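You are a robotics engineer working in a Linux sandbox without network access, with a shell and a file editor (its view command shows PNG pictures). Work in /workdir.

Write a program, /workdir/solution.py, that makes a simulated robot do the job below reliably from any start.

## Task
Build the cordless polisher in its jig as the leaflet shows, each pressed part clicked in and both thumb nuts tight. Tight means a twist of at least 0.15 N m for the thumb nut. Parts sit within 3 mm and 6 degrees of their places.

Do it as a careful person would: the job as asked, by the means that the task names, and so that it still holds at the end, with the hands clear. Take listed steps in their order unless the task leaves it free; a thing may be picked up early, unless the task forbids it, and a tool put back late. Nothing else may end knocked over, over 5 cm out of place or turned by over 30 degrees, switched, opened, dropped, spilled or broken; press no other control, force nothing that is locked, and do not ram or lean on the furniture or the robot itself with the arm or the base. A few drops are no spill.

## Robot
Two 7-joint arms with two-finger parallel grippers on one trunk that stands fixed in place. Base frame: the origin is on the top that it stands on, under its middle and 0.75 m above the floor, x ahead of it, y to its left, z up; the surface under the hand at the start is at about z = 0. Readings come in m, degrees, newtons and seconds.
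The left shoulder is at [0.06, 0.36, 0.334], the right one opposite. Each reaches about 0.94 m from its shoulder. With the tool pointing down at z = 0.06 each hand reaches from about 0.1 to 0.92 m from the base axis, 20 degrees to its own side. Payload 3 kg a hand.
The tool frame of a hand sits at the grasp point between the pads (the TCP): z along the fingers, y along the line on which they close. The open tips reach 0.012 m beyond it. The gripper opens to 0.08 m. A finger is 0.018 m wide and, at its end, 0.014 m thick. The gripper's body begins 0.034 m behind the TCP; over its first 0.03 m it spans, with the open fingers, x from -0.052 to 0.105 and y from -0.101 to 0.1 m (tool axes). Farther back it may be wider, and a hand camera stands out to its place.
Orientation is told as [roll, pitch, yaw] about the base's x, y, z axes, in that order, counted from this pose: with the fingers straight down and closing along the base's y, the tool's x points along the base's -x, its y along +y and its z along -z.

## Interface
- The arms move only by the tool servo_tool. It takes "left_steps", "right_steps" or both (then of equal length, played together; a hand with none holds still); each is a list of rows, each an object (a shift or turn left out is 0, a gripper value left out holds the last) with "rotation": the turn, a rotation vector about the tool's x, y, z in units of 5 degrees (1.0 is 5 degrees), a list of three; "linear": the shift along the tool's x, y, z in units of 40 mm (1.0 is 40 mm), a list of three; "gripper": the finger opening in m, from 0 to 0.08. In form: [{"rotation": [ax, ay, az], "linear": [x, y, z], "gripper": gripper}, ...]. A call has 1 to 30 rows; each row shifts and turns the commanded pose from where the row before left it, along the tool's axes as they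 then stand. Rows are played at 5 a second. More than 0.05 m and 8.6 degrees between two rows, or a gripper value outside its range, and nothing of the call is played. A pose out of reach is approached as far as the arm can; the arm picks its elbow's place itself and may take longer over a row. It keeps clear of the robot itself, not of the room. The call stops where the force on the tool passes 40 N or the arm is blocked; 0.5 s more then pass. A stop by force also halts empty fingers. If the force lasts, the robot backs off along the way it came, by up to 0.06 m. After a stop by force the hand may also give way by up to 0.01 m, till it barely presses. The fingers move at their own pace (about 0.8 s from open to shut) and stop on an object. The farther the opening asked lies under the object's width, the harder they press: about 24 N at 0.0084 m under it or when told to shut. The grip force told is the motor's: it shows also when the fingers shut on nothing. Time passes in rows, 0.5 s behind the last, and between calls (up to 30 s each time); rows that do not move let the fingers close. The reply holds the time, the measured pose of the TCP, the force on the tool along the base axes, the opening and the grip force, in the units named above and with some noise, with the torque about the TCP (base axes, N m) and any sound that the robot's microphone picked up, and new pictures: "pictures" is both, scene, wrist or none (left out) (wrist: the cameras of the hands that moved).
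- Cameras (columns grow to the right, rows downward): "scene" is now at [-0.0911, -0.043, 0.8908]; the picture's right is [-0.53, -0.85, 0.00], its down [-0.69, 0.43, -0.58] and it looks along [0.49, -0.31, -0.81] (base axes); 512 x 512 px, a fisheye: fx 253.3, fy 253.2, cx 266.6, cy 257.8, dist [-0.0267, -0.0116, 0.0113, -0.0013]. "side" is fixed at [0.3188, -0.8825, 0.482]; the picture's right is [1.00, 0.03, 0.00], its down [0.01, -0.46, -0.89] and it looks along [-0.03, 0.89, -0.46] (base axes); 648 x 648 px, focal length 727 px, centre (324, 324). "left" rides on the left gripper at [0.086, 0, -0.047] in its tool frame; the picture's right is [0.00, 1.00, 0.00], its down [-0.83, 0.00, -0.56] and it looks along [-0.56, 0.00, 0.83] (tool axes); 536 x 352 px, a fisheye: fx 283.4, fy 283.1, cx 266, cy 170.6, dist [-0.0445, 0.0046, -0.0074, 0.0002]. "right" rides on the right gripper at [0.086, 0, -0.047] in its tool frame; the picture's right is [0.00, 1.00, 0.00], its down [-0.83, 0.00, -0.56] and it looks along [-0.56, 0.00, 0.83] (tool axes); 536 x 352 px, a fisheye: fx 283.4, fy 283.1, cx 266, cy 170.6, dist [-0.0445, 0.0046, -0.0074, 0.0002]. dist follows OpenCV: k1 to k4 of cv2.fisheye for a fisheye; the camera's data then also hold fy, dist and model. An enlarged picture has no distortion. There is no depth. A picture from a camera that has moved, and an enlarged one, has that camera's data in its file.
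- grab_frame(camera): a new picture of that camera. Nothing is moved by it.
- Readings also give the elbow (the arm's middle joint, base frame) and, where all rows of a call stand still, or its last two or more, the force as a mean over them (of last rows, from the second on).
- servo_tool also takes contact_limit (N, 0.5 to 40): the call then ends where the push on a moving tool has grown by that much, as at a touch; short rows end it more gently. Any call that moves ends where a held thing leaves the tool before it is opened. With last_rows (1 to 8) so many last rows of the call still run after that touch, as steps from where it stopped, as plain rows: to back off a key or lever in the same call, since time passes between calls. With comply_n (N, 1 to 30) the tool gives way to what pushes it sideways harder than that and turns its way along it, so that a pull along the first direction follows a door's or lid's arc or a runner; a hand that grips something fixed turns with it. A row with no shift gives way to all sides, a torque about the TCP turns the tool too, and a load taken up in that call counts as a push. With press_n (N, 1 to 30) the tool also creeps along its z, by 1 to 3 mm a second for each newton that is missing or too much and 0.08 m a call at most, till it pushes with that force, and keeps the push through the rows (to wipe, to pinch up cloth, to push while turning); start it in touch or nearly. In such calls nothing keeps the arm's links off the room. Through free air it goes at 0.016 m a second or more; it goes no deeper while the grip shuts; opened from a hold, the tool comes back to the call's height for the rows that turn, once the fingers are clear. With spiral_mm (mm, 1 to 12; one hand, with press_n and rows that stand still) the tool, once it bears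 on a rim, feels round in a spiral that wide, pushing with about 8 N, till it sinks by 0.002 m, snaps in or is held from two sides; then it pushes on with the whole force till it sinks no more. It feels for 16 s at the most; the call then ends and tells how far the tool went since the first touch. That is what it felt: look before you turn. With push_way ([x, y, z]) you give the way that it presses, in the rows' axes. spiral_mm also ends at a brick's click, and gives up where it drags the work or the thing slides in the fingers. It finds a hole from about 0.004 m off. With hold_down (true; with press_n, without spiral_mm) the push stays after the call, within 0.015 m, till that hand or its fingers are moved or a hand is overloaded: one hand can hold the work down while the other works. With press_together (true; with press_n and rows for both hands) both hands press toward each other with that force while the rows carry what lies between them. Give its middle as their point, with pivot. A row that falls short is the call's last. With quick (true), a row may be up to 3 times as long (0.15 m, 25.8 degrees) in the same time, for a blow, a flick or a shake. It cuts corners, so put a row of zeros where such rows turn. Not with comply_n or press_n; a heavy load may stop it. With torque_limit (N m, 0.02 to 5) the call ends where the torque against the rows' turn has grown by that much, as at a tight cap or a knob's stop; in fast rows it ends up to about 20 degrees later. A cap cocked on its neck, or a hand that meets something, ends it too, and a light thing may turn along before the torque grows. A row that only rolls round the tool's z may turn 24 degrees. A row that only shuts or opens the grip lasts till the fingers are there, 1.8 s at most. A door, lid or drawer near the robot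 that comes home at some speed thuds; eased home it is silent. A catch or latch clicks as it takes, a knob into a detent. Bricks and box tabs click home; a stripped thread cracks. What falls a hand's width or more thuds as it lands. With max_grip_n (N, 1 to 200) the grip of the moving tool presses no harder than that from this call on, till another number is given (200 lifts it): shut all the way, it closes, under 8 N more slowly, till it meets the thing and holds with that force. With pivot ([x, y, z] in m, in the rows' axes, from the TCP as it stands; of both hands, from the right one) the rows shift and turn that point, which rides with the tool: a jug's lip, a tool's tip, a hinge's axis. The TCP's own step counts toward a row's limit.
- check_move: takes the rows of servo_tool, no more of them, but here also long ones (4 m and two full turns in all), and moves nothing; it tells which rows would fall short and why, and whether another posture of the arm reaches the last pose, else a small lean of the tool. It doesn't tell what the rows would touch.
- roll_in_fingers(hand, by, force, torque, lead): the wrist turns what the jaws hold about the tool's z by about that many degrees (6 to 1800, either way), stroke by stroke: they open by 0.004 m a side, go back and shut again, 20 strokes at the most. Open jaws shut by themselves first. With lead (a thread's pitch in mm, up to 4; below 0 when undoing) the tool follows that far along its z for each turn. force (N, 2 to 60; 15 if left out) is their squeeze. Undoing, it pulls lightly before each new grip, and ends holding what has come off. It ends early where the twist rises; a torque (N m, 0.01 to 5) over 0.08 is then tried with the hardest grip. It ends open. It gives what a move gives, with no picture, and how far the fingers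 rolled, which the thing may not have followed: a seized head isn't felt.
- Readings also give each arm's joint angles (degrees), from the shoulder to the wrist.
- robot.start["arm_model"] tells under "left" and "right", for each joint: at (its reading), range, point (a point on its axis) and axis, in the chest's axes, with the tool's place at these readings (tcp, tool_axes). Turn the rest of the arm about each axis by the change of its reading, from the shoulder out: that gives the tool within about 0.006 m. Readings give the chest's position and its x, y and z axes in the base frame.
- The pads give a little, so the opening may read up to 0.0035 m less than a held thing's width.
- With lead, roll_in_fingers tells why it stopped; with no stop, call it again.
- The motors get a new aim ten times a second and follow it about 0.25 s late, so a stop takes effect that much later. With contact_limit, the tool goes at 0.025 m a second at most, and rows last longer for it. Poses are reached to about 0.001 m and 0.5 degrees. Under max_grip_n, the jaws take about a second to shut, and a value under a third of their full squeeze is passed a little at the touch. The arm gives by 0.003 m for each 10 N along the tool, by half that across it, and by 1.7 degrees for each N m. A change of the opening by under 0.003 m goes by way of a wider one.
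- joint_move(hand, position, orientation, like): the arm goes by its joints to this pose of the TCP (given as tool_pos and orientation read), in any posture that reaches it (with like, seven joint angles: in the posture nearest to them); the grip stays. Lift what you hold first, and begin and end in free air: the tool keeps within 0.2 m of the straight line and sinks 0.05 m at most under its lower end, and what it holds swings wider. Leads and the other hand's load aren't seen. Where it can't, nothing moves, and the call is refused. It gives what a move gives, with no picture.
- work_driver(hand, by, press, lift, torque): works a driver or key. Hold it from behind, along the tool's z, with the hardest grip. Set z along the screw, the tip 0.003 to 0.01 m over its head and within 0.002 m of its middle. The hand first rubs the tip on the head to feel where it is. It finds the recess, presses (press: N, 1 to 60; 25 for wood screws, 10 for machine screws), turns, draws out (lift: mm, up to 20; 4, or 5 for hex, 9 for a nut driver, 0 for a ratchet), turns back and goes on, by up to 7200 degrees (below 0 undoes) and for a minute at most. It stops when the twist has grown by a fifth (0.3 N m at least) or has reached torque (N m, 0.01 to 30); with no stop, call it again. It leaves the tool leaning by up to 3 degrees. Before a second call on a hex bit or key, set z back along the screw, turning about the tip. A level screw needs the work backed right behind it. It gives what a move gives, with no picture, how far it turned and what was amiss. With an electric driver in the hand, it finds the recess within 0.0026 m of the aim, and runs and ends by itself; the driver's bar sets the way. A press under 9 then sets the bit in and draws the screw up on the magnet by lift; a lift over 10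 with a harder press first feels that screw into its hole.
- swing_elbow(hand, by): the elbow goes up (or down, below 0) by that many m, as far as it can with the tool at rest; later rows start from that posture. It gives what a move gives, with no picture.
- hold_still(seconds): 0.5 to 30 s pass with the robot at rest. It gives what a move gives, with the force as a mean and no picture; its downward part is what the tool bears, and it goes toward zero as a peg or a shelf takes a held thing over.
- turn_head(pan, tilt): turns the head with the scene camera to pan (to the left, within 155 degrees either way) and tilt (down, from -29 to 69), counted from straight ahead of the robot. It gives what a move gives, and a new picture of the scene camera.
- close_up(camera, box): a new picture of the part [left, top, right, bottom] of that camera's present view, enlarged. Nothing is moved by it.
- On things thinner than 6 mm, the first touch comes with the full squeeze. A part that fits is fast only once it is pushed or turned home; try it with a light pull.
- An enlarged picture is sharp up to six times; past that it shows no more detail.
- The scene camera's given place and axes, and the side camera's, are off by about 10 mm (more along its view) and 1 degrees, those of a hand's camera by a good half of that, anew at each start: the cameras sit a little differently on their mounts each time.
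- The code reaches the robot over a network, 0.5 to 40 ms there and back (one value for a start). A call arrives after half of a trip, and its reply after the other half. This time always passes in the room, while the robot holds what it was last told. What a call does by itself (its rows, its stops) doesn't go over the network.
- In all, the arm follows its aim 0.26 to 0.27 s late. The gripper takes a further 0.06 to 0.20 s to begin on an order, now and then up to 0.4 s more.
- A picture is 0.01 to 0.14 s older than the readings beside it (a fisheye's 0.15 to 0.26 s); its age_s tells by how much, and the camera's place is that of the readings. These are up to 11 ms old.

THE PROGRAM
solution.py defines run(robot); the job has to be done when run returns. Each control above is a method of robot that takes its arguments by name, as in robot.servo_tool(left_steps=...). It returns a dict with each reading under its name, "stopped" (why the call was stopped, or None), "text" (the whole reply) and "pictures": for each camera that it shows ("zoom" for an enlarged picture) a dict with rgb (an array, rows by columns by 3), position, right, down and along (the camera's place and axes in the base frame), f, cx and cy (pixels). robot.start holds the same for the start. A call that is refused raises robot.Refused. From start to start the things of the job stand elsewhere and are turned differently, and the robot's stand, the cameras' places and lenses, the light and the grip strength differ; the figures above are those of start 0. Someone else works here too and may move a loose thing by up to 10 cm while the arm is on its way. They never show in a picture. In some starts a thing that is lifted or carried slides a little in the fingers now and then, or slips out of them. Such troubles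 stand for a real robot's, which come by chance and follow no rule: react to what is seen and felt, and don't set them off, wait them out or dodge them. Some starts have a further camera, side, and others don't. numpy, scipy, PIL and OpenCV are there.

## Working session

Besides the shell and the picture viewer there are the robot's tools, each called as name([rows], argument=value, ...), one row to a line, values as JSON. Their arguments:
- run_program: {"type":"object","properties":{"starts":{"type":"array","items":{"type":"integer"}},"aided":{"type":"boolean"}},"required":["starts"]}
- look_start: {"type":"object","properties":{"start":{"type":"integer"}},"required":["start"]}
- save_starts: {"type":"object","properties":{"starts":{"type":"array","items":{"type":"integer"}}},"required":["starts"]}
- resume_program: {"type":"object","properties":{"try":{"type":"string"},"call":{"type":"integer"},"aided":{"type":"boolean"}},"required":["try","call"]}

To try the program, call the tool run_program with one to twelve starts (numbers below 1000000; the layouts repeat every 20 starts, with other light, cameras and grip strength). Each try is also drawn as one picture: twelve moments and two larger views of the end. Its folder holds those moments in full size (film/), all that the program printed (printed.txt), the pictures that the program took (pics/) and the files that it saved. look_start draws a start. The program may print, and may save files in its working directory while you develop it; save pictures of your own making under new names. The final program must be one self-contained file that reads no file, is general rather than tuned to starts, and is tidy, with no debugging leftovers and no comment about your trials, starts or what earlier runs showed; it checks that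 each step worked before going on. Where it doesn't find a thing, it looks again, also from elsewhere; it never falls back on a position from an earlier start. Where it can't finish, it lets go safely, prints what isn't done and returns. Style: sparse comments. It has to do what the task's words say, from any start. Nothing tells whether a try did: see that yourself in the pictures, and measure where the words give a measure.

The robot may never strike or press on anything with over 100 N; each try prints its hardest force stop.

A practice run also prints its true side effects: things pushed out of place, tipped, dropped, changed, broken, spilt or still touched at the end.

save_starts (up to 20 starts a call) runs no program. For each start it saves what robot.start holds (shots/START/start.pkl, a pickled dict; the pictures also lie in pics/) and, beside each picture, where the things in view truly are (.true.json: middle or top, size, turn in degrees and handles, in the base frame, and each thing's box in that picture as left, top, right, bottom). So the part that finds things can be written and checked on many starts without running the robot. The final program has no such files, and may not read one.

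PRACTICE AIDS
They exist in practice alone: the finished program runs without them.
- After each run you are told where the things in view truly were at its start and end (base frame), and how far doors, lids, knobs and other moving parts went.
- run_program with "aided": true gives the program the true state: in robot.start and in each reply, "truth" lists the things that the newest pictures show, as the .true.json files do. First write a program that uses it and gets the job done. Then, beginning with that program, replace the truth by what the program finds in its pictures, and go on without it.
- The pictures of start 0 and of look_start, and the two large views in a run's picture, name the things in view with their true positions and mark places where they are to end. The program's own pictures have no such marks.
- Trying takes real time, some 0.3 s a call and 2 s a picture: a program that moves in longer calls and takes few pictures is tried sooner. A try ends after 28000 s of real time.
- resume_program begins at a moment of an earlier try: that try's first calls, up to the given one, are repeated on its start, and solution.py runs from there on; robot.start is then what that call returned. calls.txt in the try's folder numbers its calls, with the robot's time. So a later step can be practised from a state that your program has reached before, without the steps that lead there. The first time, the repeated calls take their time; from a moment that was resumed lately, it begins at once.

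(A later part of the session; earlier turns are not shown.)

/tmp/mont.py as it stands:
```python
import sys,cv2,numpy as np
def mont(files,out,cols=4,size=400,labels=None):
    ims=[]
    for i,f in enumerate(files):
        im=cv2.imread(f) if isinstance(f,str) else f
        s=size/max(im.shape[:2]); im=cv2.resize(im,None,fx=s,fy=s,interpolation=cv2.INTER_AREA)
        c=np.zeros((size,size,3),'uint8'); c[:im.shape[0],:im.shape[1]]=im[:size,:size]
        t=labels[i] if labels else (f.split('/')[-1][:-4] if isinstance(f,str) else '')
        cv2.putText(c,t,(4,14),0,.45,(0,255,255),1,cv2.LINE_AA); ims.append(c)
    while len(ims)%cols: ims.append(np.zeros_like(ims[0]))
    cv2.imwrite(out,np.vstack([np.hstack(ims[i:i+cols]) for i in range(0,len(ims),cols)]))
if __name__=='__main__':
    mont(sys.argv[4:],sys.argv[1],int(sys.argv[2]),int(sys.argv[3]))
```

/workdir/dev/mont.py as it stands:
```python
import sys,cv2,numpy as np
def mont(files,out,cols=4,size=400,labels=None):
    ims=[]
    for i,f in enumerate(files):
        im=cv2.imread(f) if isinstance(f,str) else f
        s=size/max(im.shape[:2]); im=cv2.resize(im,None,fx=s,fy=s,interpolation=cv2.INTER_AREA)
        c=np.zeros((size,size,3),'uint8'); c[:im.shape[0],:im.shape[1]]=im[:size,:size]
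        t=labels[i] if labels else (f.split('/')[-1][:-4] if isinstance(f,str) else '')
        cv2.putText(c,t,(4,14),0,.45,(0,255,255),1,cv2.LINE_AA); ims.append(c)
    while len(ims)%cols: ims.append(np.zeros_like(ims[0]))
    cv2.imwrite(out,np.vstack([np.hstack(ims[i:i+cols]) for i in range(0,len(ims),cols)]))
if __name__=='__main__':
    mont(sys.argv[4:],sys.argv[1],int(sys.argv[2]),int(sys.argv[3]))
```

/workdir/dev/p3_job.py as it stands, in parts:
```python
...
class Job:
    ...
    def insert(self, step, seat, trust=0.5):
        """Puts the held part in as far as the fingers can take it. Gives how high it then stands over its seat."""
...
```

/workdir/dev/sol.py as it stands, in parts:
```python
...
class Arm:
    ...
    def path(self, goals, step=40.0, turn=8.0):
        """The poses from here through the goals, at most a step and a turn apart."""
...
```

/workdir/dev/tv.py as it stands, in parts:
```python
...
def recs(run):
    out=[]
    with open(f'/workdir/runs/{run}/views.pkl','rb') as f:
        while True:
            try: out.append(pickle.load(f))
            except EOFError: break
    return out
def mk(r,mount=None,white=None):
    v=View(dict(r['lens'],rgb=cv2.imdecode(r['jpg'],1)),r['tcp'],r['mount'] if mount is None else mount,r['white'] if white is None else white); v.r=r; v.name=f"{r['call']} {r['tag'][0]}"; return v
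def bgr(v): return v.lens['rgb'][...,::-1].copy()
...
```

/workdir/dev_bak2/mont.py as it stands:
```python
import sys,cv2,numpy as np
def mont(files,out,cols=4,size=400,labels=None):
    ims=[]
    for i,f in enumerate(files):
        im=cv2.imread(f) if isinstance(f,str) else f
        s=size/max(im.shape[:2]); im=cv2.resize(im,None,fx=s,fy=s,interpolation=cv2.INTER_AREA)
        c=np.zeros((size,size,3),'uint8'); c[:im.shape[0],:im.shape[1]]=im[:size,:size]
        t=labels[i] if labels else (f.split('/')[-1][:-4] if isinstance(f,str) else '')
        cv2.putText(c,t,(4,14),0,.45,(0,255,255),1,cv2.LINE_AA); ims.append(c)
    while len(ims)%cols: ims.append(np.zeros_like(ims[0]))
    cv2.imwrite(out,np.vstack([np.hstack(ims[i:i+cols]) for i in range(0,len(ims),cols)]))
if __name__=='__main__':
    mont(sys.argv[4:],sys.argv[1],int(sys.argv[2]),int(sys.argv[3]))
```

```bash
cd /workdir; for k in 28 31 32 34; do echo "-- $k"; grep -B3 -A7 "TROUBLE" runs/028_start$k/log.txt | grep -v settle | cut -c1-150; done; cat > /tmp/a.py <<'EOF'
import sys; sys.path.insert(0,'/workdir/dev')
from tv import *
R=[r for r in recs('028_start27') if r['tag'][0] in('hunt','inspect','hold') and r['tag'][1]=='wheel']
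mont([bgr(mk(r)) for r in R[:8]],'/tmp/a.png',4,330,[f"{r['call']} {r['tag'][0]} {r['hand']}" for r in R])
EOF
python /tmp/a.py
```

```text
-- 28
 977    grip [0.84 0.04 0.6 ] gap 31.1 36.0
 977    carry [38, 38, 38, 38, 38, 38, 38, 38, 44, 44, 44, 68, 95, 97, 97]
 979    STOP servo_tool stopped in row 2 (right hand): the held thing left the tool; the commanded pose is now the measured one
 979 TROUBLE stopped in row 2 (right hand): the held thing left the tool; the commanded pose is now the measured one
 992    hunt 0.93 [227.36 354.54   6.14] 0.00 tilt 0.0 TRUE-off [-0.36  0.46 -0.14] yaw -90.0 tilt 0
 999    pin 0.84 [0.74 0.16] [272.46  79.98]
 999    plan 150.0 0 0 46.0 tried 3 room 100.0
1004    inspect [(0.97, '[227.19 354.5    5.9 ] 0.00', 'TRUE-off [-0.19  0.5   0.1 ] yaw -90.0 tilt 0')] [0.97 0.2 ]
1008    grip [ 0.21 -0.1   0.4 ] gap 30.0 35.9
1008    carry [38, 38, 38, 38, 38, 38, 38, 38, 44, 44, 44, 71, 95, 97, 97]
-- 31
 213    inspect [(0.95, '[225.91 215.04   6.2 ] 0.00', 'TRUE-off [ 1.09 -0.04 -0.1 ] yaw -90.0 tilt 0')] [0.95 0.1 ]
 219    grip [1.19 1.06 0.7 ] gap 0.0 29.5
 219 TROUBLE the fingers did not close on the spindle bush
 228    hunt 0.4 [234.27 154.     8.08] 0.00 tilt 0.0 TRUE-off [44.73 -8.   -1.98] yaw -56.0 tilt 0
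 228    hunt 0.34 [233.19 159.01  12.17] -1.61 tilt 22.2 TRUE-off [ 47.12 -11.2   -5.63] yaw -56.0 tilt 0
 228    hunt 0.33 [216.92 273.51  10.17] -4.28 tilt 25.3 TRUE-off [  59.75 -128.48   -3.5 ] yaw -56.0 tilt 0
 228    hunt 0.32 [234.51 154.06   4.13] -1.52 tilt 15.9 TRUE-off [44.43 -9.68  2.2 ] yaw -56.0 tilt 0
 228    hunt 0.32 [246.23 263.55  24.02] 2.25 tilt 22.9 TRUE-off [  33.46 -119.74  -17.45] yaw -56.0 tilt 0
 228    hunt 0.19 [204.15 155.19   2.25] 1.10 tilt 38.2 TRUE-off [78.49 -9.34  5.11] yaw -56.0 tilt 0
 228    hunt 0.13 [194.79 184.89  -5.16] 0.00 tilt 0.0 TRUE-off [ 84.21 -38.89  11.26] yaw -56.0 tilt 0
-- 32
1247    inspect [(0.94, '[ 230.52 -429.98    6.  ] 0.00', 'TRUE-off [-0.52 -0.02 -0.15] yaw -90.0 tilt 0')] [0.93 0.21]
1254    grip [-1.32 -0.32 -0.01] gap 0.2 30.2
1254 TROUBLE the fingers did not close on the polishing pad
1266    hunt 0.87 [ 290.6  -397.55    5.82] 0.00 tilt 0.0 TRUE-off [-0.6   0.55  0.03] yaw -92.0 tilt 0
1272    pin 0.88 [ 1.62 -2.11] [273.25  78.24]
1272    plan -120.0 0 0 70.0 tried 0 room 100.0
1277    SHORT [ 3.52 -2.32 -0.6 ] [ 62.9  67.   21.4  47.5 -21.4  68.4 -40.2] ['t: 1276.7', 'stops so far: 4, the hardest at 172 N']
1277    inspect [(0.91, '[ 290.72 -397.42    6.  ] 0.00', 'TRUE-off [-0.72  0.42 -0.15] yaw -92.0 tilt 0')] [0.91 0.13]
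1283    grip [ 0.28 -0.98 -0.3 ] gap 53.8 38.7
-- 34
1142    inspect [(0.94, '[ 230.6  -430.17    5.9 ] 0.00', 'TRUE-off [-0.6   0.17 -0.05] yaw -90.0 tilt 0')] [0.94 0.22]
1147    grip [ 0.1   0.27 -0.41] gap 0.0 19.7
1147 TROUBLE the fingers did not close on the polishing pad
1159    hunt 0.8 [ 312.56 -384.4     5.6 ] 0.00 tilt 0.0 TRUE-off [-0.56  0.4   0.25] yaw -86.0 tilt 0
1169    pin 0.92 [ 1.67 -1.22] [273.5   78.82]
1169    plan -135.0 0 0 70.0 tried 0 room 100.0
1173    inspect [(0.92, '[ 312.3  -384.15    5.9 ] 0.00', 'TRUE-off [-0.3   0.15 -0.05] yaw -86.0 tilt 0')] [0.92 0.1 ]
1178    grip [ 0.2  -0.75 -0.5 ] gap 54.3 26.2
1178    carry [78, 78, 78, 78, 78, 78, 78, 78, 78, 87, 87, 87, 87, 87, 87, 87, 87, 87, 87, 87, 105, 108, 114, 116, 116]
```

View /tmp/a.png

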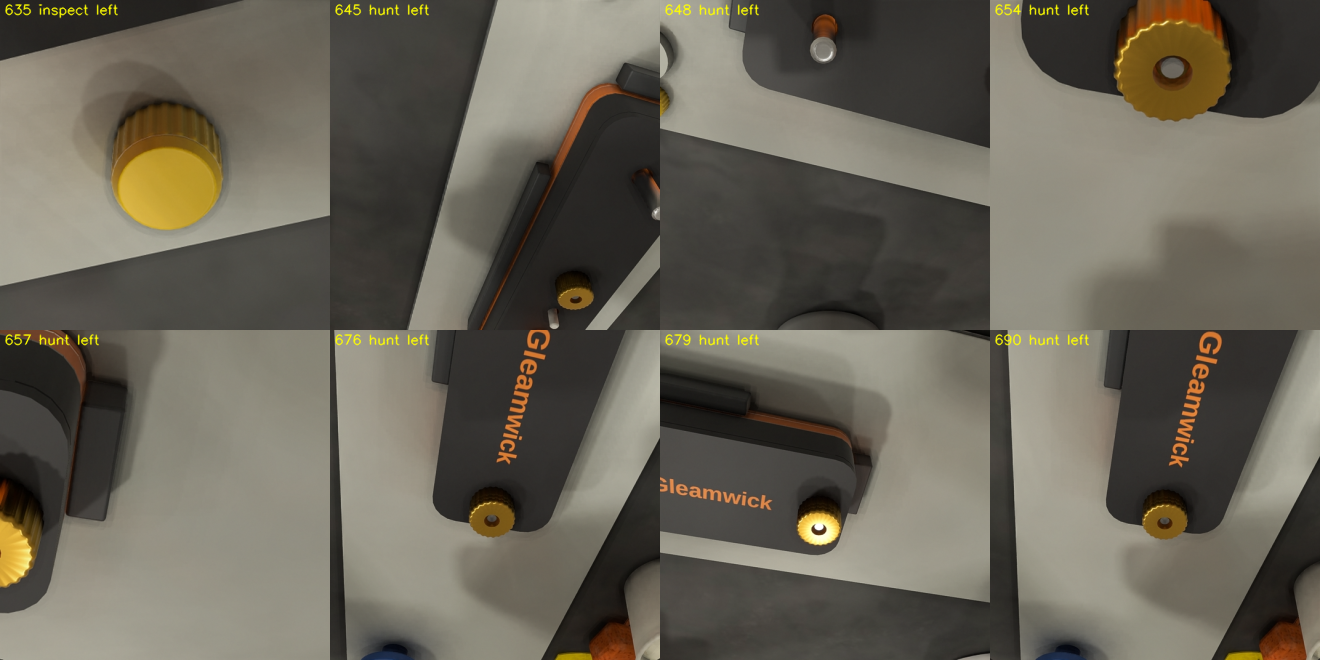

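```bash
cd /workdir; for k in 16 20 21; do echo "-- $k"; grep -B3 -A3 "TROUBLE stopped" runs/025_start$k/log.txt | grep -v "settle\|STOP" | cut -c1-150; done; python - <<'EOF'
import sys; sys.path.insert(0,'/workdir/dev')
from tv import *
for run in ('025_start16','025_start20','025_start21','028_start28'):
    print(run,[r['tag'] for r in recs(run) if r['tag'][0]=='hunt'][:1])
r=[r for r in recs('025_start16') if r['tag'][0]=='hunt'][0]
th=r['truth']
while isinstance(th,dict): th=th.get('things') or next(iter(th.values()),None)
print([t for t in th if 'nut' in t['name']][:1])
EOF
grep -h "CAL left" runs/02[58]_start*/log.txt | awk '{gsub(/[][]/," "); printf "%s ", $12; if (NR%2==0) printf "| "}'; echo; grep -h "CAL" runs/028_start*/log.txt | awk '{gsub(/[][]/," "); printf "%s:%s,%s ", substr($3,1,1),$10,$11}' | cut -c1-700
```

```text
-- 16
 517    grip [ 0.18 -0.22  0.1 ] gap 17.6 33.2
 517    carry [37, 37, 37, 37, 37, 37, 37, 37, 37, 37, 46, 64, 64, 73, 76, 76, 79, 79, 79, 81, 81]
 523 TROUBLE stopped in row 17 (left hand): the held thing left the tool; the commanded pose is now the measured one
 531    hunt 0.94 [ 251.36 -202.08    5.37] 0.00 tilt 0.0 TRUE-off [0.64 0.08 0.58] yaw -9.0 tilt 0
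 540    pin 0.99 [-0.05  0.55] [ 271.52 -153.66]
 540    plan -75.0 0 0 33.5 tried 0 room 5.9
-- 20
 432    grip [ 1.65 -1.35  0.2 ] gap 17.5 31.6
 432    carry [38, 41, 68, 71, 77, 77, 77, 71, 71, 71, 71, 77, 80, 80, 80, 80, 80, 80, 82, 82]
 434 TROUBLE stopped in row 2 (left hand): the held thing left the tool; the commanded pose is now the measured one
 441    hunt 0.95 [ 226.77 -265.2     5.88] 0.00 tilt 0.0 TRUE-off [0.23 0.2  0.07] yaw -90.0 tilt 0
 441    hunt 0.94 [ 226.77 -265.19    5.88] 0.00 tilt 0.0 TRUE-off [0.23 0.19 0.07] yaw -90.0 tilt 0
 441    hunt 0.92 [ 228.38 -210.86    5.77] 0.00 tilt 0.0 TRUE-off [ 0.62 -0.14  0.18] yaw -82.0 tilt 0
-- 21
 166    grip [-0.22 -0.11 -0.3 ] gap 24.7 27.0
 166    carry [79, 79, 79, 79, 79, 79, 79, 79, 79, 79, 76, 76, 76, 76, 76, 76, 76, 76]
 169 TROUBLE stopped in row 3 (right hand): the held thing left the tool; the commanded pose is now the measured one
 176    hunt 0.91 [306.26 155.21   6.51] 0.00 tilt 0.0 TRUE-off [ 0.74 -0.21 -0.06] yaw -89.0 tilt 0
 180    housing 0.9 [271.57 -30.35   6.  ] 90.11
 180    plan 45.0 0 0 40.0 tried 0 room 10.5
025_start16 [('hunt', 'nut', array([ 260.61, -180.95,   32.57]))]
025_start20 [('hunt', 'nut', array([ 230.16, -206.57,   32.87]))]
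025_start21 [('hunt', 'bearing', array([304.87, 153.76,  22.5 ]))]
028_start28 [('hunt', 'ring', array([229.71, 348.42,  15.9 ]))]
[{'name': 'thumb nut', 'centre': [0.272, 0.001, 0.049], 'size': [0.02, 0.02, 0.012], 'yaw': 51.0, 'tilt': 0, 'foot_top_z': [0.043, 0.055]}]
5.52 5.9 | 5.18 5.9 | 5.87 6.2 | 5.89 5.9 | 5.73 6.2 | 5.56 6. | 5.79 6.1 | 6.31 6.3 | 6.14 6.2 | 5.66 6.1 | 6.51 6.51 | 6.39 6.2 | 5.81 6. | 5.85 5.9 | 5.82 6. | 5.37 6.1 | 5.49 6.2 | 5.76 6. | 6.23 6. | 6.16 5.9 | 6.62 5.9 | 5.87 6. | 
l:271.78,-30.33 l:271.77,-30.33 r:271.78,-30.17 l:272.,-29.89 l:272.,-29.88 r:271.82,-29.96 l:272.07,-29.98 l:272.07,-29.98 r:272.,-30.02 l:271.97,-30.07 l:271.97,-30.07 r:271.88,-30.14 l:271.76,-29.97 l:271.75,-29.98 r:271.95,-30. l:271.85,-29.84 l:271.86,-29.86 r:271.84,-29.9 r:271.86,-29.93 l:271.88,-29.92 l:271.88,-29.95 r:271.49,-29.51 l:272.,-30.05 l:272.,-30.05 r:271.96,-29.93 l:272.07,-29.96 l:272.08,-29.96 r:271.95,-29.85 l:271.97,-30.08 l:271.97,-30.08 r:272.1,-29.95 l:271.76,-29.97 l:271.75,-29.95 r:272.06,-29.91 l:271.93,-29.96 l:271.93,-29.97 r:271.84,-29.86 
```

```bash
cd /workdir; ls; wc -l dev/*.py; cat dev/build.py; cat dev/p0_dev.py
```

```text
dev
dev_bak1
dev_bak2
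pics
runs
shots
solution.py
start0
    52 dev/ba.py
    66 dev/base.py
    24 dev/build.py
     8 dev/ed.py
     5 dev/exp.py
    93 dev/head_old.py
    31 dev/kin.py
    74 dev/mech.py
    13 dev/mont.py
    44 dev/opt.py
    50 dev/p0_dev.py
   512 dev/p1_vision.py
   216 dev/p2_arm.py
   735 dev/p3_job.py
  1513 dev/sol.py
    29 dev/stats.py
    42 dev/tv.py
  3507 total
"""build.py dev|final [run_dir step_index]"""
import sys,re,pickle,base64,json
D='/workdir/dev/'
src=''.join(open(D+f).read() for f in ('p1_vision.py','p2_arm.py','p3_job.py'))
if sys.argv[1]=='final':
    src=''.join(l for l in src.splitlines(True) if '#DEV' not in l).replace('          self.begin()','        self.begin()')
else:
    src+=open(D+'p0_dev.py').read()
    if len(sys.argv)>2:
        run=sys.argv[2]; S=[]
        with open(run+'/states.pkl','rb') as f:
            while True:
                try: S.append(pickle.load(f))
                except EOFError: break
        call,s=[x for x in S if x[1]['done']==int(sys.argv[3])][0]
        import glob
        st=run.split('_start')[1].strip('/'); first=sorted(glob.glob(f'/workdir/runs/*_start{st}/pics/000_left.json'))[-1]
        s['lenses']=[json.load(open(first.replace('left',h))) for h in ('left','right')]
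        src+=f'DEV.state = {base64.b64encode(pickle.dumps(s))!r}\n'
        src=src.replace("link.robot.start['pictures'][hand]","None")
        print('resume at call',call)
open('/workdir/solution.py','w').write(src)
open('/workdir/dev/sol.py','w').write(src)
compile(src,'solution.py','exec')

import pickle, base64, time as _time
np.set_printoptions(suppress=True, precision=2, linewidth=220)
class DEV:
    count = 0; t = 0; label = None; things = None; state = None; n = 0
    @classmethod
    def note(c, link, control, args, reply):
        c.t = reply.get('t', c.t)
        if reply.get('truth'): c.things = reply['truth']
        s = reply.get('stopped')
        for line in reply['text'].splitlines():
            if line.startswith('heard'): log('   ***', line, 'call', c.count)
        if s and 'as much as was asked' not in s and 'torque' not in s and 'bears again' not in s: log('   STOP', control, s[:260])
    @classmethod
    def keep(c, arm, view):
        lens = {k: v for k, v in view.lens.items() if k != 'rgb'}
        with open('views.pkl', 'ab') as f:
            pickle.dump(dict(call=c.count, tag=c.label, hand=arm.hand, lens=lens, tcp=arm.tool[:3, 3], mount=arm.mount, white=arm.white, gap=arm.gap, truth=c.things, jpg=cv2.imencode('.png', view.lens['rgb'])[1]), f)
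    @classmethod
    def truth(c, step, T):
        th = c.things
        while isinstance(th, dict): th = th.get('things') or next(iter(th.values()), None)
        if not th: return ''
        th = [t for t in th if t['name'] in step.name]
        if not th: return ''
        mid = apply(T, [5 * (step.kind == 'motor'), 0, step.height / 2])
        t = min(th, key=lambda t: np.linalg.norm(np.array(t['centre']) * 1000 - mid))
        return f"TRUE-off {np.array(t['centre']) * 1000 - mid} yaw {t.get('yaw')} tilt {t.get('tilt')}"
    @classmethod
    def save(c, job, step):
        log('==', step.name, 'call', c.count)
        if step is STEPS[0] or step.kind == 'lid':
            log('   seen', {k: [(round(float(m), 2), T[:2, 3].round().astype(int).tolist()) for m, T in v] for k, v in job.sightings.items()})
        with open('states.pkl', 'ab') as f:
            pickle.dump((c.count, dict(arms=[(a.mount, a.white) for a in job.arms], arm=job.arms.index(job.arm), done=len(job.done), count=c.count,
                  rest={k: v for k, v in vars(job).items() if k not in ('link', 'arms', 'arm', 'done')})), f)
    @classmethod
    def after(c, job, step): pass
    @classmethod
    def restore(c, job):
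        if not c.state: return False
        s = pickle.loads(base64.b64decode(c.state))
        for a, (m, w), lens in zip(job.arms, s['arms'], s['lenses']): a.mount, a.white, a.lens = m, w, dict(lens, rgb=np.zeros((352, 536, 1)))
        job.arm = job.arms[s['arm']]; job.done = STEPS[:s['done']]; c.count = s['count']
        vars(job).update(s['rest'])
        return True
def log(*a):
    with open('log.txt', 'a') as f: print(f'{DEV.t:4.0f}', *a, file=f)
def tag(*a): DEV.label = a
def desc(T): return f"{T[:3,3]} {heading(T):.2f}"
```

```bash
cd /workdir; cat dev/p1_vision.py
```

```text
"""Builds the cordless polisher. Lengths are in mm and angles in degrees, in the base frame."""
import time
from dataclasses import dataclass
from itertools import permutations, product

import cv2
import numpy as np
from scipy.spatial.transform import Rotation as Rot

UP = np.array([0.0, 0.0, 1.0])
DOWN = np.diag([-1.0, 1.0, -1.0])
CAMERA_AT = np.array([86.0, 0.0, -47.0])
CAMERA_AXES = np.array([[0, 1, 0], [-0.8262, 0, -0.5633], [-0.5633, 0, 0.8262]]).T


# ---------------------------------------------------------------- geometry

def rot(axes, angles):
    return Rot.from_euler(axes, angles, degrees=True).as_matrix()


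def pose(position, axes=np.eye(3)):
    T = np.eye(4)
    T[:3, :3], T[:3, 3] = axes, position
    return T


def flat(position, yaw=0.0):
    return pose(position, rot('z', yaw))


def apply(T, points):
    return np.asarray(points, float) @ T[:3, :3].T + T[:3, 3]


def moved(T, shift):
    return pose(T[:3, 3] + shift, T[:3, :3])


def at_height(T, z):
    return moved(T, (z - T[2, 3]) * UP)


def tilt(T):
    return np.degrees(np.arccos(np.clip(T[2, 2], -1, 1)))


def heading(T):
    return np.degrees(np.arctan2(T[1, 0], T[0, 0]))


def nudged(T, x, axes=np.eye(3)):
    turn = Rot.from_rotvec(axes @ np.radians(x[3:6])).as_matrix()
    return pose(T[:3, 3] + axes @ x[:3], turn @ T[:3, :3])


def wrap(angle, period=360):
    return (angle + period / 2) % period - period / 2


def outline(length, width, corner, z, u=0.0):
    """A rounded rectangle, counter-clockwise."""
    a = np.radians(np.linspace(0, 90, 13) + np.arange(0, 360, 90)[:, None])
    mid = np.array([[1, 1], [-1, 1], [-1, -1], [1, -1]]) * [length / 2 - corner, width / 2 - corner]
    x, y = mid[:, :1] + corner * np.cos(a), mid[:, 1:] + corner * np.sin(a)
    return np.c_[x.ravel() + u, y.ravel(), np.full(a.size, float(z))]


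def circle(radius, z, u=0.0):
    return outline(2 * radius, 2 * radius, radius, z, u)


def lathe(*profile, u=0.0):
    return np.vstack([circle(r, z, u) for r, z in profile])


def block(length, width, height, corner, fillet):
    levels = [(fillet, 0), (0.3 * fillet, 0.3 * fillet), (0, fillet)]
    levels += [(inset, height - z) for inset, z in levels]
    return np.vstack([outline(length - 2 * i, width - 2 * i, max(corner - i, 0.01), z) for i, z in levels])


def trace(loop, step=None, count=None, measure=None):
    """Evenly spaced points and directions along a closed line."""
    measure = loop if measure is None else measure
    lengths = np.linalg.norm(np.roll(measure, -1, 0) - measure, axis=1)
    ends = np.cumsum(lengths)
    count = count or max(20, int(ends[-1] / step))
    at = (np.arange(count) + 0.5) * ends[-1] / count
    i = np.searchsorted(ends, at)
    side = (np.roll(loop, -1, 0) - loop)[i]
    points = loop[i] + side * (1 - (ends[i] - at) / lengths[i])[:, None]
    return np.c_[points, side / np.linalg.norm(side, axis=1)[:, None]]


def fill(length, width, z, u=0.0, step=2.0):
    x, y = (np.linspace(-s / 2, s / 2, int(s / step) + 2) for s in (length, width))
    return np.array([[a + u, b, z] for a in x for b in y])


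def band(inner, outer, z):
    return np.vstack([trace(circle(r, z), count=24)[:, :3] for r in np.linspace(inner, outer, 3)])


# ---------------------------------------------------------------- what things look like

class Shape:
    """Convex solids give silhouettes, lines are sharp edges, rims and face serve the coarse search."""

    def __init__(self, solids=(), lines=(), rims=(), face=None, colour=None, period=0, tint=None, pin=False):
        self.pin = pin
        self.solids, self.face, self.colour, self.period, self.tint = solids, face, colour, period, tint
        step = 3.0 if tint is not None else 1.5
        self.lines = np.vstack([trace(line, step) for line in lines] + [np.zeros((0, 6))])
        self.rims = [trace(rim, 1.0) for rim in rims]

    def edges(self, view, T):
        found = [self.lines]
        for solid in self.solids:
            uv = view.project(apply(T, solid))
            hull = cv2.convexHull(uv.astype(np.float32), returnPoints=False)[:, 0]
            count = int(np.clip(np.ptp(solid, axis=0).sum() * 1.3, 40, 200))
            edges = trace(solid[hull], count=count, measure=uv[hull])
            found.append(edges[edges[:, 2] > solid[0, 2] + 0.1] if self.pin else edges)
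        return np.vstack(found)


POCKETS = {'motor': (63, 44, 28), 'speed': (0, 18, 36), 'switch': (-27, 16, 24), 'battery': (-78, 68, 38)}
SPINDLE_U, STUD_US = 110.0, (31.0, -124.0)
HOLES = [(SPINDLE_U, 4.6), (STUD_US[0], 3.45), (0.0, 3.45), (-27.0, 3.45), (STUD_US[1], 3.45)]
RIM_Z, FLOOR_Z, LID_Z = 13.0, 4.0, 37.0


def housing_shape():
    """The wall tops of the lower shell; each line has its brighter side on the left."""
    lines = [outline(274.4, 56.4, 13, RIM_Z), outline(267.6, 49.3, 9, RIM_Z - 0.3)[::-1],
             circle(16.5, 10, SPINDLE_U), circle(13.25, 10, SPINDLE_U)[::-1]]
    for u, length, width in POCKETS.values():
        lines += [outline(length + 5.7, width + 5.7, 0.1, 11, u),
                  outline(length + 0.85, width + 0.85, 0.1, 11, u)[::-1]]
    return Shape(lines=lines, period=360, tint=np.array([1.0, 0.0, -0.4]))


def can(radius, start, end):
    """A lying cylinder with flats above and below."""
    a = np.radians(np.arange(0, 360, 7.5))
    return np.vstack([np.c_[a * 0 + u, radius * np.cos(a), np.clip(11 + radius * np.sin(a), 0.2, 21.8)]
                      for u in (start, end)])


def rod(radius, bottom, top, end_radius, chamfer):
    return lathe((radius, bottom), (radius, top - chamfer), (end_radius, top))


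def pin_shape(radius, bottom, top, end_radius, chamfer):
    return Shape([rod(radius, bottom, top, end_radius, chamfer)], [circle(end_radius, top)], pin=True)


HOUSING = housing_shape()
SPINDLE_PIN = pin_shape(4, 50, 62.3, 2.45, 1.3)
STUD_PIN = pin_shape(3, 38, 47.1, 1.95, 2)
STEM_PIN = pin_shape(2.8, 38, 47, 2.1, 0.7)
PLATE_PIN = Shape([lathe((24.9, 65), (24.9, 71.2)), rod(3.9, 71, 77, 2.9, 1)])
HOLE = Shape(rims=[circle(3.7, 24)], face=band(0.5, 2.2, 24), colour='black')
SHAPES = {
    'bearing': Shape([lathe((13, 0), (13, 11.1))], [circle(r, 11.1) for r in (11, 8.7, 6.85)],
                     [circle(r, 11) for r in (13, 11, 8.8, 6.9)], band(7.5, 12.5, 11), 'grey'),
    'spindle': Shape([rod(4, 15.9, 58, 2.45, 1.3)], [circle(2.45, 58)], [circle(12.6, 16), circle(3.8, 57.5)],
                     band(6, 11, 16), 'brass'),
    'bush': Shape([lathe((9, 0), (9, 11.8))], [circle(4.35, 11.8), circle(9, 11.8)], [circle(9, 12), circle(4.4, 12)],
                  band(5.3, 8.2, 12), 'white'),
    'motor': Shape([can(13.9, -21.7, 21.6), can(13.75, -21.7, -15.5)], [outline(37.1, 19.6, 0.1, 21.8, 3.05)],
                   [outline(37.1, 19.6, 0.1, 21.8, 3.05), outline(6.2, 19, 0.1, 21.8, -18.6)],
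                   fill(2.5, 13, 21.8, -18.8), 'black', 360),
    'switch': Shape([block(15.9, 23.8, 19.9, 1, 0.85), rod(2.8, 20, 43, 2.1, 0.7)], [], [outline(16, 24, 0.8, 19.7)],
                    fill(13, 21, 20), 'black', 180),
    'speed': Shape([block(17.9, 35.8, 22, 1.1, 1), rod(2.8, 22, 43, 2.1, 0.7)], [], [outline(18, 36, 0.8, 21.7)],
                   fill(15, 33, 22), 'green', 180),
    'battery': Shape([block(67.6, 37.7, 19.8, 2.9, 2.1)], [], [outline(67.2, 37.2, 2.5, 19.2)],
                     fill(64, 34, 20, step=4), 'blue', 180),
    'lid': Shape([block(274, 56, 24, 12.7, 0.5)], [circle(r, 24, u) for u, r in HOLES], [],
                 fill(250, 44, 24, step=10), 'black', 360),
    'nut': Shape([rod(9.75, 0, 12.1, 9.25, 0.5)], [circle(3.3, 12.1)], [circle(9.5, 12), circle(3.2, 12)],
                 band(4.2, 8.5, 12), 'brass'),
    'button': Shape([rod(8.4, 0.3, 12.4, 6.8, 1.5)], [circle(6.8, 12.4)], [circle(8.2, 11)], band(1.5, 6.2, 12), 'red'),
    'wheel': Shape([rod(8, 0.2, 11, 7.05, 2.1)], [], [circle(7.5, 10.5)], band(1.5, 6, 11), 'yellow'),
    'ring': Shape([lathe((16, 0), (16, 12))], [circle(4.3, 12), circle(16, 12)], [circle(16, 12), circle(4.3, 12)],
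                  band(6, 14.5, 12), 'grey'),
    'plate': Shape([lathe((24.9, 15.1), (24.9, 21.2)), rod(3.9, 21, 27, 2.9, 1)], [], [circle(25, 21)],
                   band(8, 23, 21), 'blue'),
    'pad': Shape([lathe((25.5, 0), (25.5, 8), (27.9, 18.5), (25.1, 22.3))], [circle(25.1, 22.3)], [circle(27.5, 19)],
                 band(5, 24, 22), 'yellow'),
}
HUES = {'red': (0, 14), 'orange': (21, 10), 'brass': (43, 15), 'yellow': (50, 12), 'green': (125, 35),
        'blue': (220, 25)}


def likeness(rgb, colour):
    """How well colours (1 = the mat) match a named colour, from 0 to 1."""
    hue, saturation, value = np.moveaxis(cv2.cvtColor(rgb.astype(np.float32), cv2.COLOR_RGB2HSV), -1, 0)
    if colour in HUES:
        middle, spread = HUES[colour]
        glare = np.clip((value - 1.25) / 0.15, 0, 1) * (saturation < 0.3)
        tinted = np.clip((saturation - 0.12) / 0.25, 0, 1) * np.clip(2 - abs(wrap(hue - middle)) / spread * 1.3, 0, 1)
        return np.maximum(tinted, 0.45 * glare * (colour == 'brass'))
    plain = np.clip((0.42 - saturation * np.minimum(1, value / 0.4)) / 0.2, 0, 1)
    if colour == 'black':
        return plain * np.clip((0.85 - value) / 0.3, 0, 1)
    return plain * np.clip((value - 0.6) / 0.4, 0, 1) if colour == 'white' else plain


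# ---------------------------------------------------------------- pictures

def sample(image, uv):
    uv = np.clip(uv, -5, 5000).astype(np.float32)
    return cv2.remap(image, uv[..., 0], uv[..., 1], cv2.INTER_LINEAR, borderMode=cv2.BORDER_REPLICATE)


def to_pixels(lens, d):
    x, y, z = d[..., 0], d[..., 1], d[..., 2]
    if lens.get('model') == 'fisheye':
        r = np.hypot(x, y) + 1e-9
        t = np.arctan2(r, z)
        scale = t * (1 + sum(k * t ** (2 * i + 2) for i, k in enumerate(lens['dist']))) / r
    else:
        scale = 1 / np.maximum(z, 1.0)
    return np.stack([lens['cx'] + lens['f'] * scale * x, lens['cy'] + lens.get('fy', lens['f']) * scale * y], -1)


class View:
    """A picture with its camera. `mount` corrects the camera's place and axes, `white` is the mat's colour."""

    def __init__(self, picture, tcp=None, mount=np.zeros(6), white=None):
        self.lens = picture
        axes = Rot.from_matrix(np.stack([picture[k] for k in ('right', 'down', 'along')], 1)).as_matrix()
        self.tool = None if tcp is None else pose(tcp, axes @ CAMERA_AXES.T)
        self.given = pose(np.array(picture['position']) * 1000 if tcp is None else apply(self.tool, CAMERA_AT), axes)
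        self.remount(mount)
        self.white = white
        self.image = cv2.GaussianBlur(np.sqrt(picture['rgb'].astype(np.float32) / 255), (0, 0), 1.0)
        self.noise = float(np.median(np.linalg.norm(np.diff(self.image, axis=1), axis=2)))

    def remount(self, mount):
        self.camera = nudged(self.given, mount, self.given[:3, :3])

    def project(self, points):
        return to_pixels(self.lens, (points - self.camera[:3, 3]) @ self.camera[:3, :3])

    def holds(self, uv, margin=2):
        return ((uv > margin) & (uv < np.array(self.image.shape[1::-1]) - 1 - margin)).all(-1)

    def scale(self, point):
        return self.lens['f'] / max((point - self.camera[:3, 3]) @ self.camera[:3, 2], 20)

    def colours(self, points):
        uv = self.project(points)
        uv = uv[self.holds(uv)]
        return sample(self.image, uv[None])[0] ** 2 if len(uv) else np.zeros((0, 3))

    def share(self, points, colour):
        rgb = self.colours(points)
        return float(likeness(rgb[None] / self.white, colour).mean()) if len(rgb) else 0.0

    def plan(self, corner, size, z, density):
        """The picture laid flat on the plane at height z, and where it has data."""
        x, y = np.meshgrid(corner[0] + np.arange(size) / density, corner[1] + np.arange(size) / density)
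        uv = self.project(np.stack([x, y, np.full_like(x, z)], -1))
        blur = 0.4 * self.scale(np.r_[corner + size / density / 2, z]) / density
        image = cv2.GaussianBlur(self.image, (0, 0), min(blur, 4)) if blur > 1 else self.image
        return sample(image, uv), self.holds(uv).astype(np.float32)


# ---------------------------------------------------------------- fitting shapes to edges

class Match:
    """For each edge point of a shape, the nearest picture edge across it."""

    def __init__(self, view, shape, T, reach):
        edges = shape.edges(view, T)
        self.view, self.scale = view, view.scale(T[:3, 3] + 10 * T[:3, 2])
        reach = max(reach * self.scale, 2.0)
        uv = view.project(apply(T, edges[:, :3]))
        inside = view.holds(uv, reach + 2)
        self.seen = inside.mean()
        self.points, uv = edges[inside, :3], uv[inside]
        along = view.project(apply(T, self.points + 0.1 * edges[inside, 3:])) - uv
        along /= np.linalg.norm(along, axis=1, keepdims=True) + 1e-12
        self.normal = along[:, ::-1] * [1, -1]
        self.target, self.weight = uv, np.zeros(len(uv))
        if not len(uv):
            return
        s = np.arange(-np.ceil(reach) - 1, np.ceil(reach) + 1.01, 0.5)
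        line = uv[:, None] + s[None, :, None] * self.normal[:, None]
        strip = sum(sample(view.image, line + k * along[:, None]) for k in (-2, 0, 2)) / 3
        slope, s = strip[:, 2:] - strip[:, :-2], s[1:-1]
        slope = np.linalg.norm(slope, axis=2) if shape.tint is None else slope @ shape.tint
        a, b, c = slope[:, :-2], slope[:, 1:-1], slope[:, 2:]
        merit = ((b >= a) & (b > c)) * np.sqrt(np.maximum(b, 0)) * np.exp(-0.5 * (s[1:-1] / (0.6 * reach)) ** 2)
        best = np.arange(len(uv)), merit.argmax(1)
        a, b, c = a[best], b[best], c[best]
        shift = s[1:-1][best[1]] + 0.25 * (a - c) / np.minimum(a - 2 * b + c, -1e-9)
        self.weight = (merit[best] > 0) * np.clip(b / (2 * view.noise + 0.003) - 0.7, 0, 1)
        self.target = uv + np.where(self.weight > 0, shift, 0)[:, None] * self.normal

    def errors(self, T):
        """Distances from the edges, in units of what a good fit may leave."""
        off = ((self.view.project(apply(T, self.points)) - self.target) * self.normal).sum(1)
        return off / np.hypot(0.5, 0.12 * self.scale)

    def fit(self):
        return self.weight.sum() / max(len(self.weight), 1) * self.seen

    def support(self, T):
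        return self.weight * np.clip(2.5 - abs(self.errors(T)), 0, 1)


def solve(errors, weights, x, spread, soft):
    """A few robust Gauss-Newton steps; `spread` is how far each parameter is expected to lie from zero."""
    free = np.flatnonzero(spread)
    prior = np.diag(1.0 / np.asarray(spread, float)[free] ** 2)
    x = x.copy()
    for _ in range(3):
        e = errors(x)
        J = np.stack([(errors(x + 0.01 * np.eye(len(x))[i]) - e) / 0.01 for i in free], 1)
        w = weights / (1 + (e / soft) ** 2)
        x[free] -= np.linalg.solve(J.T @ (J * w[:, None]) + prior, J.T @ (w * e) + prior @ x[free])
    return x


def fit(views, shape, T, spread, reaches=(2.5, 1.8, 1.2, 0.8, 0.5, 0.5), axes=np.eye(3)):
    """Moves a shape onto the edges in the views. Gives its pose and the share of its edges that were found."""
    x = np.zeros(6)
    for reach in reaches:
        matches = [Match(view, shape, nudged(T, x, axes), reach) for view in views]
        if max(m.seen for m in matches) < 0.15:
            return T, 0.0
        x = solve(lambda x: np.concatenate([m.errors(nudged(T, x, axes)) for m in matches]),
                  np.concatenate([m.weight for m in matches]), x, spread, 1 + 2 * (reach - 0.5))
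    T = nudged(T, x, axes)
    return T, float(np.concatenate([m.support(T) for m in matches]).mean())


def calibrate(views, poses, z=None):
    """Finds a hand camera's mount together with the housing, from the housing's pose in each single view."""
    T = flat(np.mean([p[:3, 3] for p in poses], 0), heading(poses[0]))
    T[2, 3] = T[2, 3] if z is None else z
    x, spread = np.zeros(12), [6, 6, 6, 0.8, 0.8, 0.8, 50, 50, 8 * (z is None), 0, 0, 20]
    for view in views:
        view.remount(x[:6])
    for reach in (0.8, 1.5, 1.0, 0.7, 0.5, 0.5):
        matches = [Match(view, HOUSING, p, reach) for view, p in zip(views, poses)]

        def errors(x):
            for view in views:
                view.remount(x[:6])
            return np.concatenate([m.errors(nudged(T, x[6:])) for m in matches])
        for soft in (1000, 5, 1) if not x.any() else (1,):
            x = solve(errors, np.concatenate([m.weight for m in matches]), x, spread, soft)
        errors(x)
        poses = [nudged(T, x[6:])] * len(views)
    return x[:6], poses[0], [float(m.support(poses[0]).mean()) for m in matches]


# ---------------------------------------------------------------- searching

def stamp(points, values, yaw, density, half):
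    kernel = np.zeros((2 * half + 1, 2 * half + 1), np.float32)
    i, j = np.round(points[:, :2] @ rot('z', yaw)[:2, :2].T * density).astype(int).T + half
    np.add.at(kernel, (j, i), values)
    return kernel


def peaks(score, count, apart):
    tops = score == cv2.dilate(score, np.ones((apart, apart), np.uint8))
    j, i = np.nonzero(tops & (score > 0))
    order = np.argsort(-score[j, i])[:count]
    return zip(j[order], i[order])


def scan(view, shape, middle, reach, count=4):
    """Likely poses of a part standing within reach of `middle`, at that height, best first."""
    radius = max(np.hypot(*rim[:, :2].T).max() for rim in shape.rims)
    density = 1.5 if reach < 50 or radius < 20 and not shape.period else 0.8
    half, size = int(radius * density) + 2, int(2 * (reach + radius) * density)
    corner = middle[:2] - size / density / 2
    fields = {}
    for z in {rim[0, 2] for rim in shape.rims}:
        image, valid = view.plan(corner, size, middle[2] + z, density)
        gx, gy = (cv2.Sobel(image, -1, *d, scale=0.125) for d in ((1, 0), (0, 1)))
        gain = valid / ((gx * gx + gy * gy).sum(2) + 0.02 ** 2)
        fields[z] = (gy * gy - gx * gx).sum(2) * gain, -2 * (gx * gy).sum(2) * gain
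    image, valid = view.plan(corner, size, middle[2] + shape.face[0, 2], density)
    colour = likeness(image ** 2 / view.white, shape.colour) * valid
    yaws = np.arange(0, shape.period, min(10, 120 / radius / density)) if shape.period else [0.0]
    best, best_yaw = np.zeros((size, size), np.float32), np.zeros((size, size))

    def gather(field, points, values, yaw):
        return cv2.filter2D(field, -1, stamp(points, values, yaw, density, half), borderType=cv2.BORDER_CONSTANT)
    for yaw in yaws:
        score = 0
        for z, (cos, sin) in fields.items():
            rims = [rim for rim in shape.rims if rim[0, 2] == z]
            weight = np.concatenate([np.full(len(rim), 1 / len(rim) / len(shape.rims)) for rim in rims])
            rims = np.vstack(rims)
            twice = 2 * (np.arctan2(rims[:, 4], rims[:, 3]) + np.radians(yaw))
            score = score + gather(cos, rims, weight * np.cos(twice), yaw) + gather(sin, rims, weight * np.sin(twice), yaw)
        score *= 0.15 + gather(colour, shape.face, 1 / len(shape.face), yaw)
        best_yaw[score > best] = yaw
        best = np.maximum(best, score)
    return [flat(np.r_[corner + np.array([i, j]) / density, middle[2]], best_yaw[j, i])
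            for j, i in peaks(best, count, 9)]


def lid_guesses(view, middle, reach):
    """Poses of the top shell that put its holes on dark spots."""
    spots = np.array([T[:3, 3] for T in scan(view, HOLE, middle, reach + 130, 14)]).reshape(-1, 3)
    holes = np.array([[u, 0, 0] for u, _ in HOLES])
    guesses = []
    for a, b in permutations(spots, 2):
        for i, j in ((0, 1), (1, 2), (2, 3), (1, 3), (3, 4)):
            span = holes[i, 0] - holes[j, 0]
            if abs(np.linalg.norm(a - b) - span) < 1 + 0.04 * span:
                way = (a - b) / np.linalg.norm(a - b)
                T = flat((a + b - way * (holes[i, 0] + holes[j, 0])) / 2, np.degrees(np.arctan2(way[1], way[0])))
                off = np.linalg.norm(apply(T, holes)[:, None] - spots, axis=2).min(1)
                guesses.append((np.clip(1.3 - off / 4, 0, 1).sum() + view.share(apply(T, SHAPES['lid'].face), 'black'), T))
    return [T for _, T in sorted(guesses, key=lambda g: -g[0])[:4]]


def appearance(view, kind, T):
    """How well the colours at a pose suit a part."""
    shape = SHAPES[kind]
    suit = min(1.0, view.share(apply(T, shape.face), shape.colour) / 0.5)
    if kind == 'motor':
        top = apply(T, fill(30, 12, 22, 4))
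        suit *= view.share(top, 'grey') - 0.5 * view.share(top, 'black')
    return suit


def find(view, kind, middle, reach, expected=None):
    """Candidates for a part near `middle` as (merit, pose), best first."""
    shape = SHAPES[kind]
    guesses = lid_guesses(view, middle, reach) if kind == 'lid' else scan(view, shape, middle, reach)
    found = []
    for T in guesses + ([] if expected is None else [expected]):
        if appearance(view, kind, T) > 0.3:
            T, support = fit([view], shape, T, [5, 5, 0, 0, 0, 8 if shape.period else 0])
            seen = Match(view, shape, T, 0.5).seen
            found.append((support * appearance(view, kind, T) * min(1, seen / (0.5 if kind == 'lid' else 0.95)), T))
    return sorted(found, key=lambda f: -f[0])


def find_in_space(views, kind, middles, reach, expected=()):
    """Candidates for a part that may stand at any height and lean, from two views, as (merit, pose)."""
    shape, found = SHAPES[kind], []
    top, turn = shape.face[0, 2] * UP, 8 * bool(shape.period)

    def promising(poses, count):
        rated = [(min(appearance(view, kind, T) * Match(view, shape, T, 1.5).fit() for view in views), T) for T in poses]
        return sorted(rated, key=lambda start: -start[0])[:count]

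    def judged(T, lean):
        T, support = fit(views, shape, T, [5, 5, 5, lean, lean, turn])
        return support * min(appearance(view, kind, T) for view in views), T
    starts = promising(expected, 2)
    for view, middle in product(views, middles):
        for T in lid_guesses(view, middle, reach) if kind == 'lid' else scan(view, shape, middle, reach):
            ray = T[:3, 3] + top - view.camera[:3, 3]
            starts += promising([moved(T, ray * rise / ray[2]) for rise in range(-9, 19, 3)], 1)
    for _, T in sorted(starts, key=lambda start: -start[0])[:10]:
        tries = [judged(T, 0), judged(T, 10)]
        if max(merit for merit, _ in tries + found) < 0.8:
            leans = [rot('ZY', [a, 22]) @ rot('z', -a) for a in range(0, 360, 60)]
            tries += [judged(pose(T[:3, 3] + top - lean @ top, lean @ T[:3, :3]), 10) for lean in leans]
        found.append(max(tries, key=lambda t: t[0] + 0.04 * (tilt(t[1]) < 0.1)))
    return sorted(found, key=lambda f: -f[0])


def find_housing(view, guess, reach=35, density=1.2):
    """The housing's pose in one view of a hand camera, trying both ends, and how well it fits."""
    size, half = int(2 * (145 + reach) * density), int(145 * density)
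    corner = guess[:2, 3] - size / density / 2
    lines, tries = HOUSING.lines, []
    for dz in (-12, -6, 0, 6, 12):
        image, valid = view.plan(corner, size, guess[2, 3] + 12 + dz, density)
        gx, gy = (np.tanh(cv2.Sobel((image @ HOUSING.tint).astype(np.float32), -1, *d) * 4) * valid
                  for d in ((1, 0), (0, 1)))
        for yaw in heading(guess) + np.r_[-4.5:4.6:1.5, 175.5:184.6:1.5]:
            tx, ty = (lines[:, 3:5] @ rot('z', yaw)[:2, :2].T).T
            score = sum(cv2.matchTemplate(g, stamp(lines, v, yaw, density, half), cv2.TM_CCORR)
                        for g, v in ((gx, -ty), (gy, tx)))
            _, top, _, at = cv2.minMaxLoc(score)
            tries.append((top, flat(np.r_[corner + (np.array(at) + half) / density, guess[2, 3] + dz], yaw)))
    fits = [fit([view], HOUSING, T, [5, 5, 8, 1, 1, 3], (1.8, 1.5, 1.2, 0.8, 0.5))
            for _, T in sorted(tries, key=lambda t: -t[0])[:3]]
    return max(fits, key=lambda f: f[1])


def spot_housing(view):
    """The rough pose of the long orange shell in a head picture, or None."""
    corner, density = np.array([0.0, -500.0]), 0.5
    image, valid = view.plan(corner, 500, 17, density)
    rgb = image ** 2
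    mask = (likeness(rgb / np.median(rgb, axis=(0, 1)) * np.median(rgb), 'orange') * valid > 0.75).astype(np.uint8)
    mask = cv2.morphologyEx(mask, cv2.MORPH_CLOSE, np.ones((3, 3), np.uint8))
    found = []
    for contour in cv2.findContours(mask, cv2.RETR_EXTERNAL, cv2.CHAIN_APPROX_SIMPLE)[0]:
        middle, sides, angle = cv2.minAreaRect(contour)
        misfit = abs(max(sides) / density - 278) / 40 + abs(min(sides) / density - 62) / 25
        if misfit < 1.3 and cv2.contourArea(contour) > 0.65 * sides[0] * sides[1]:
            found.append((misfit, flat(np.r_[corner + np.array(middle) / density, 5], angle + 90 * (sides[0] < sides[1]))))
    return min(found, key=lambda f: f[0])[1] if found else None
```

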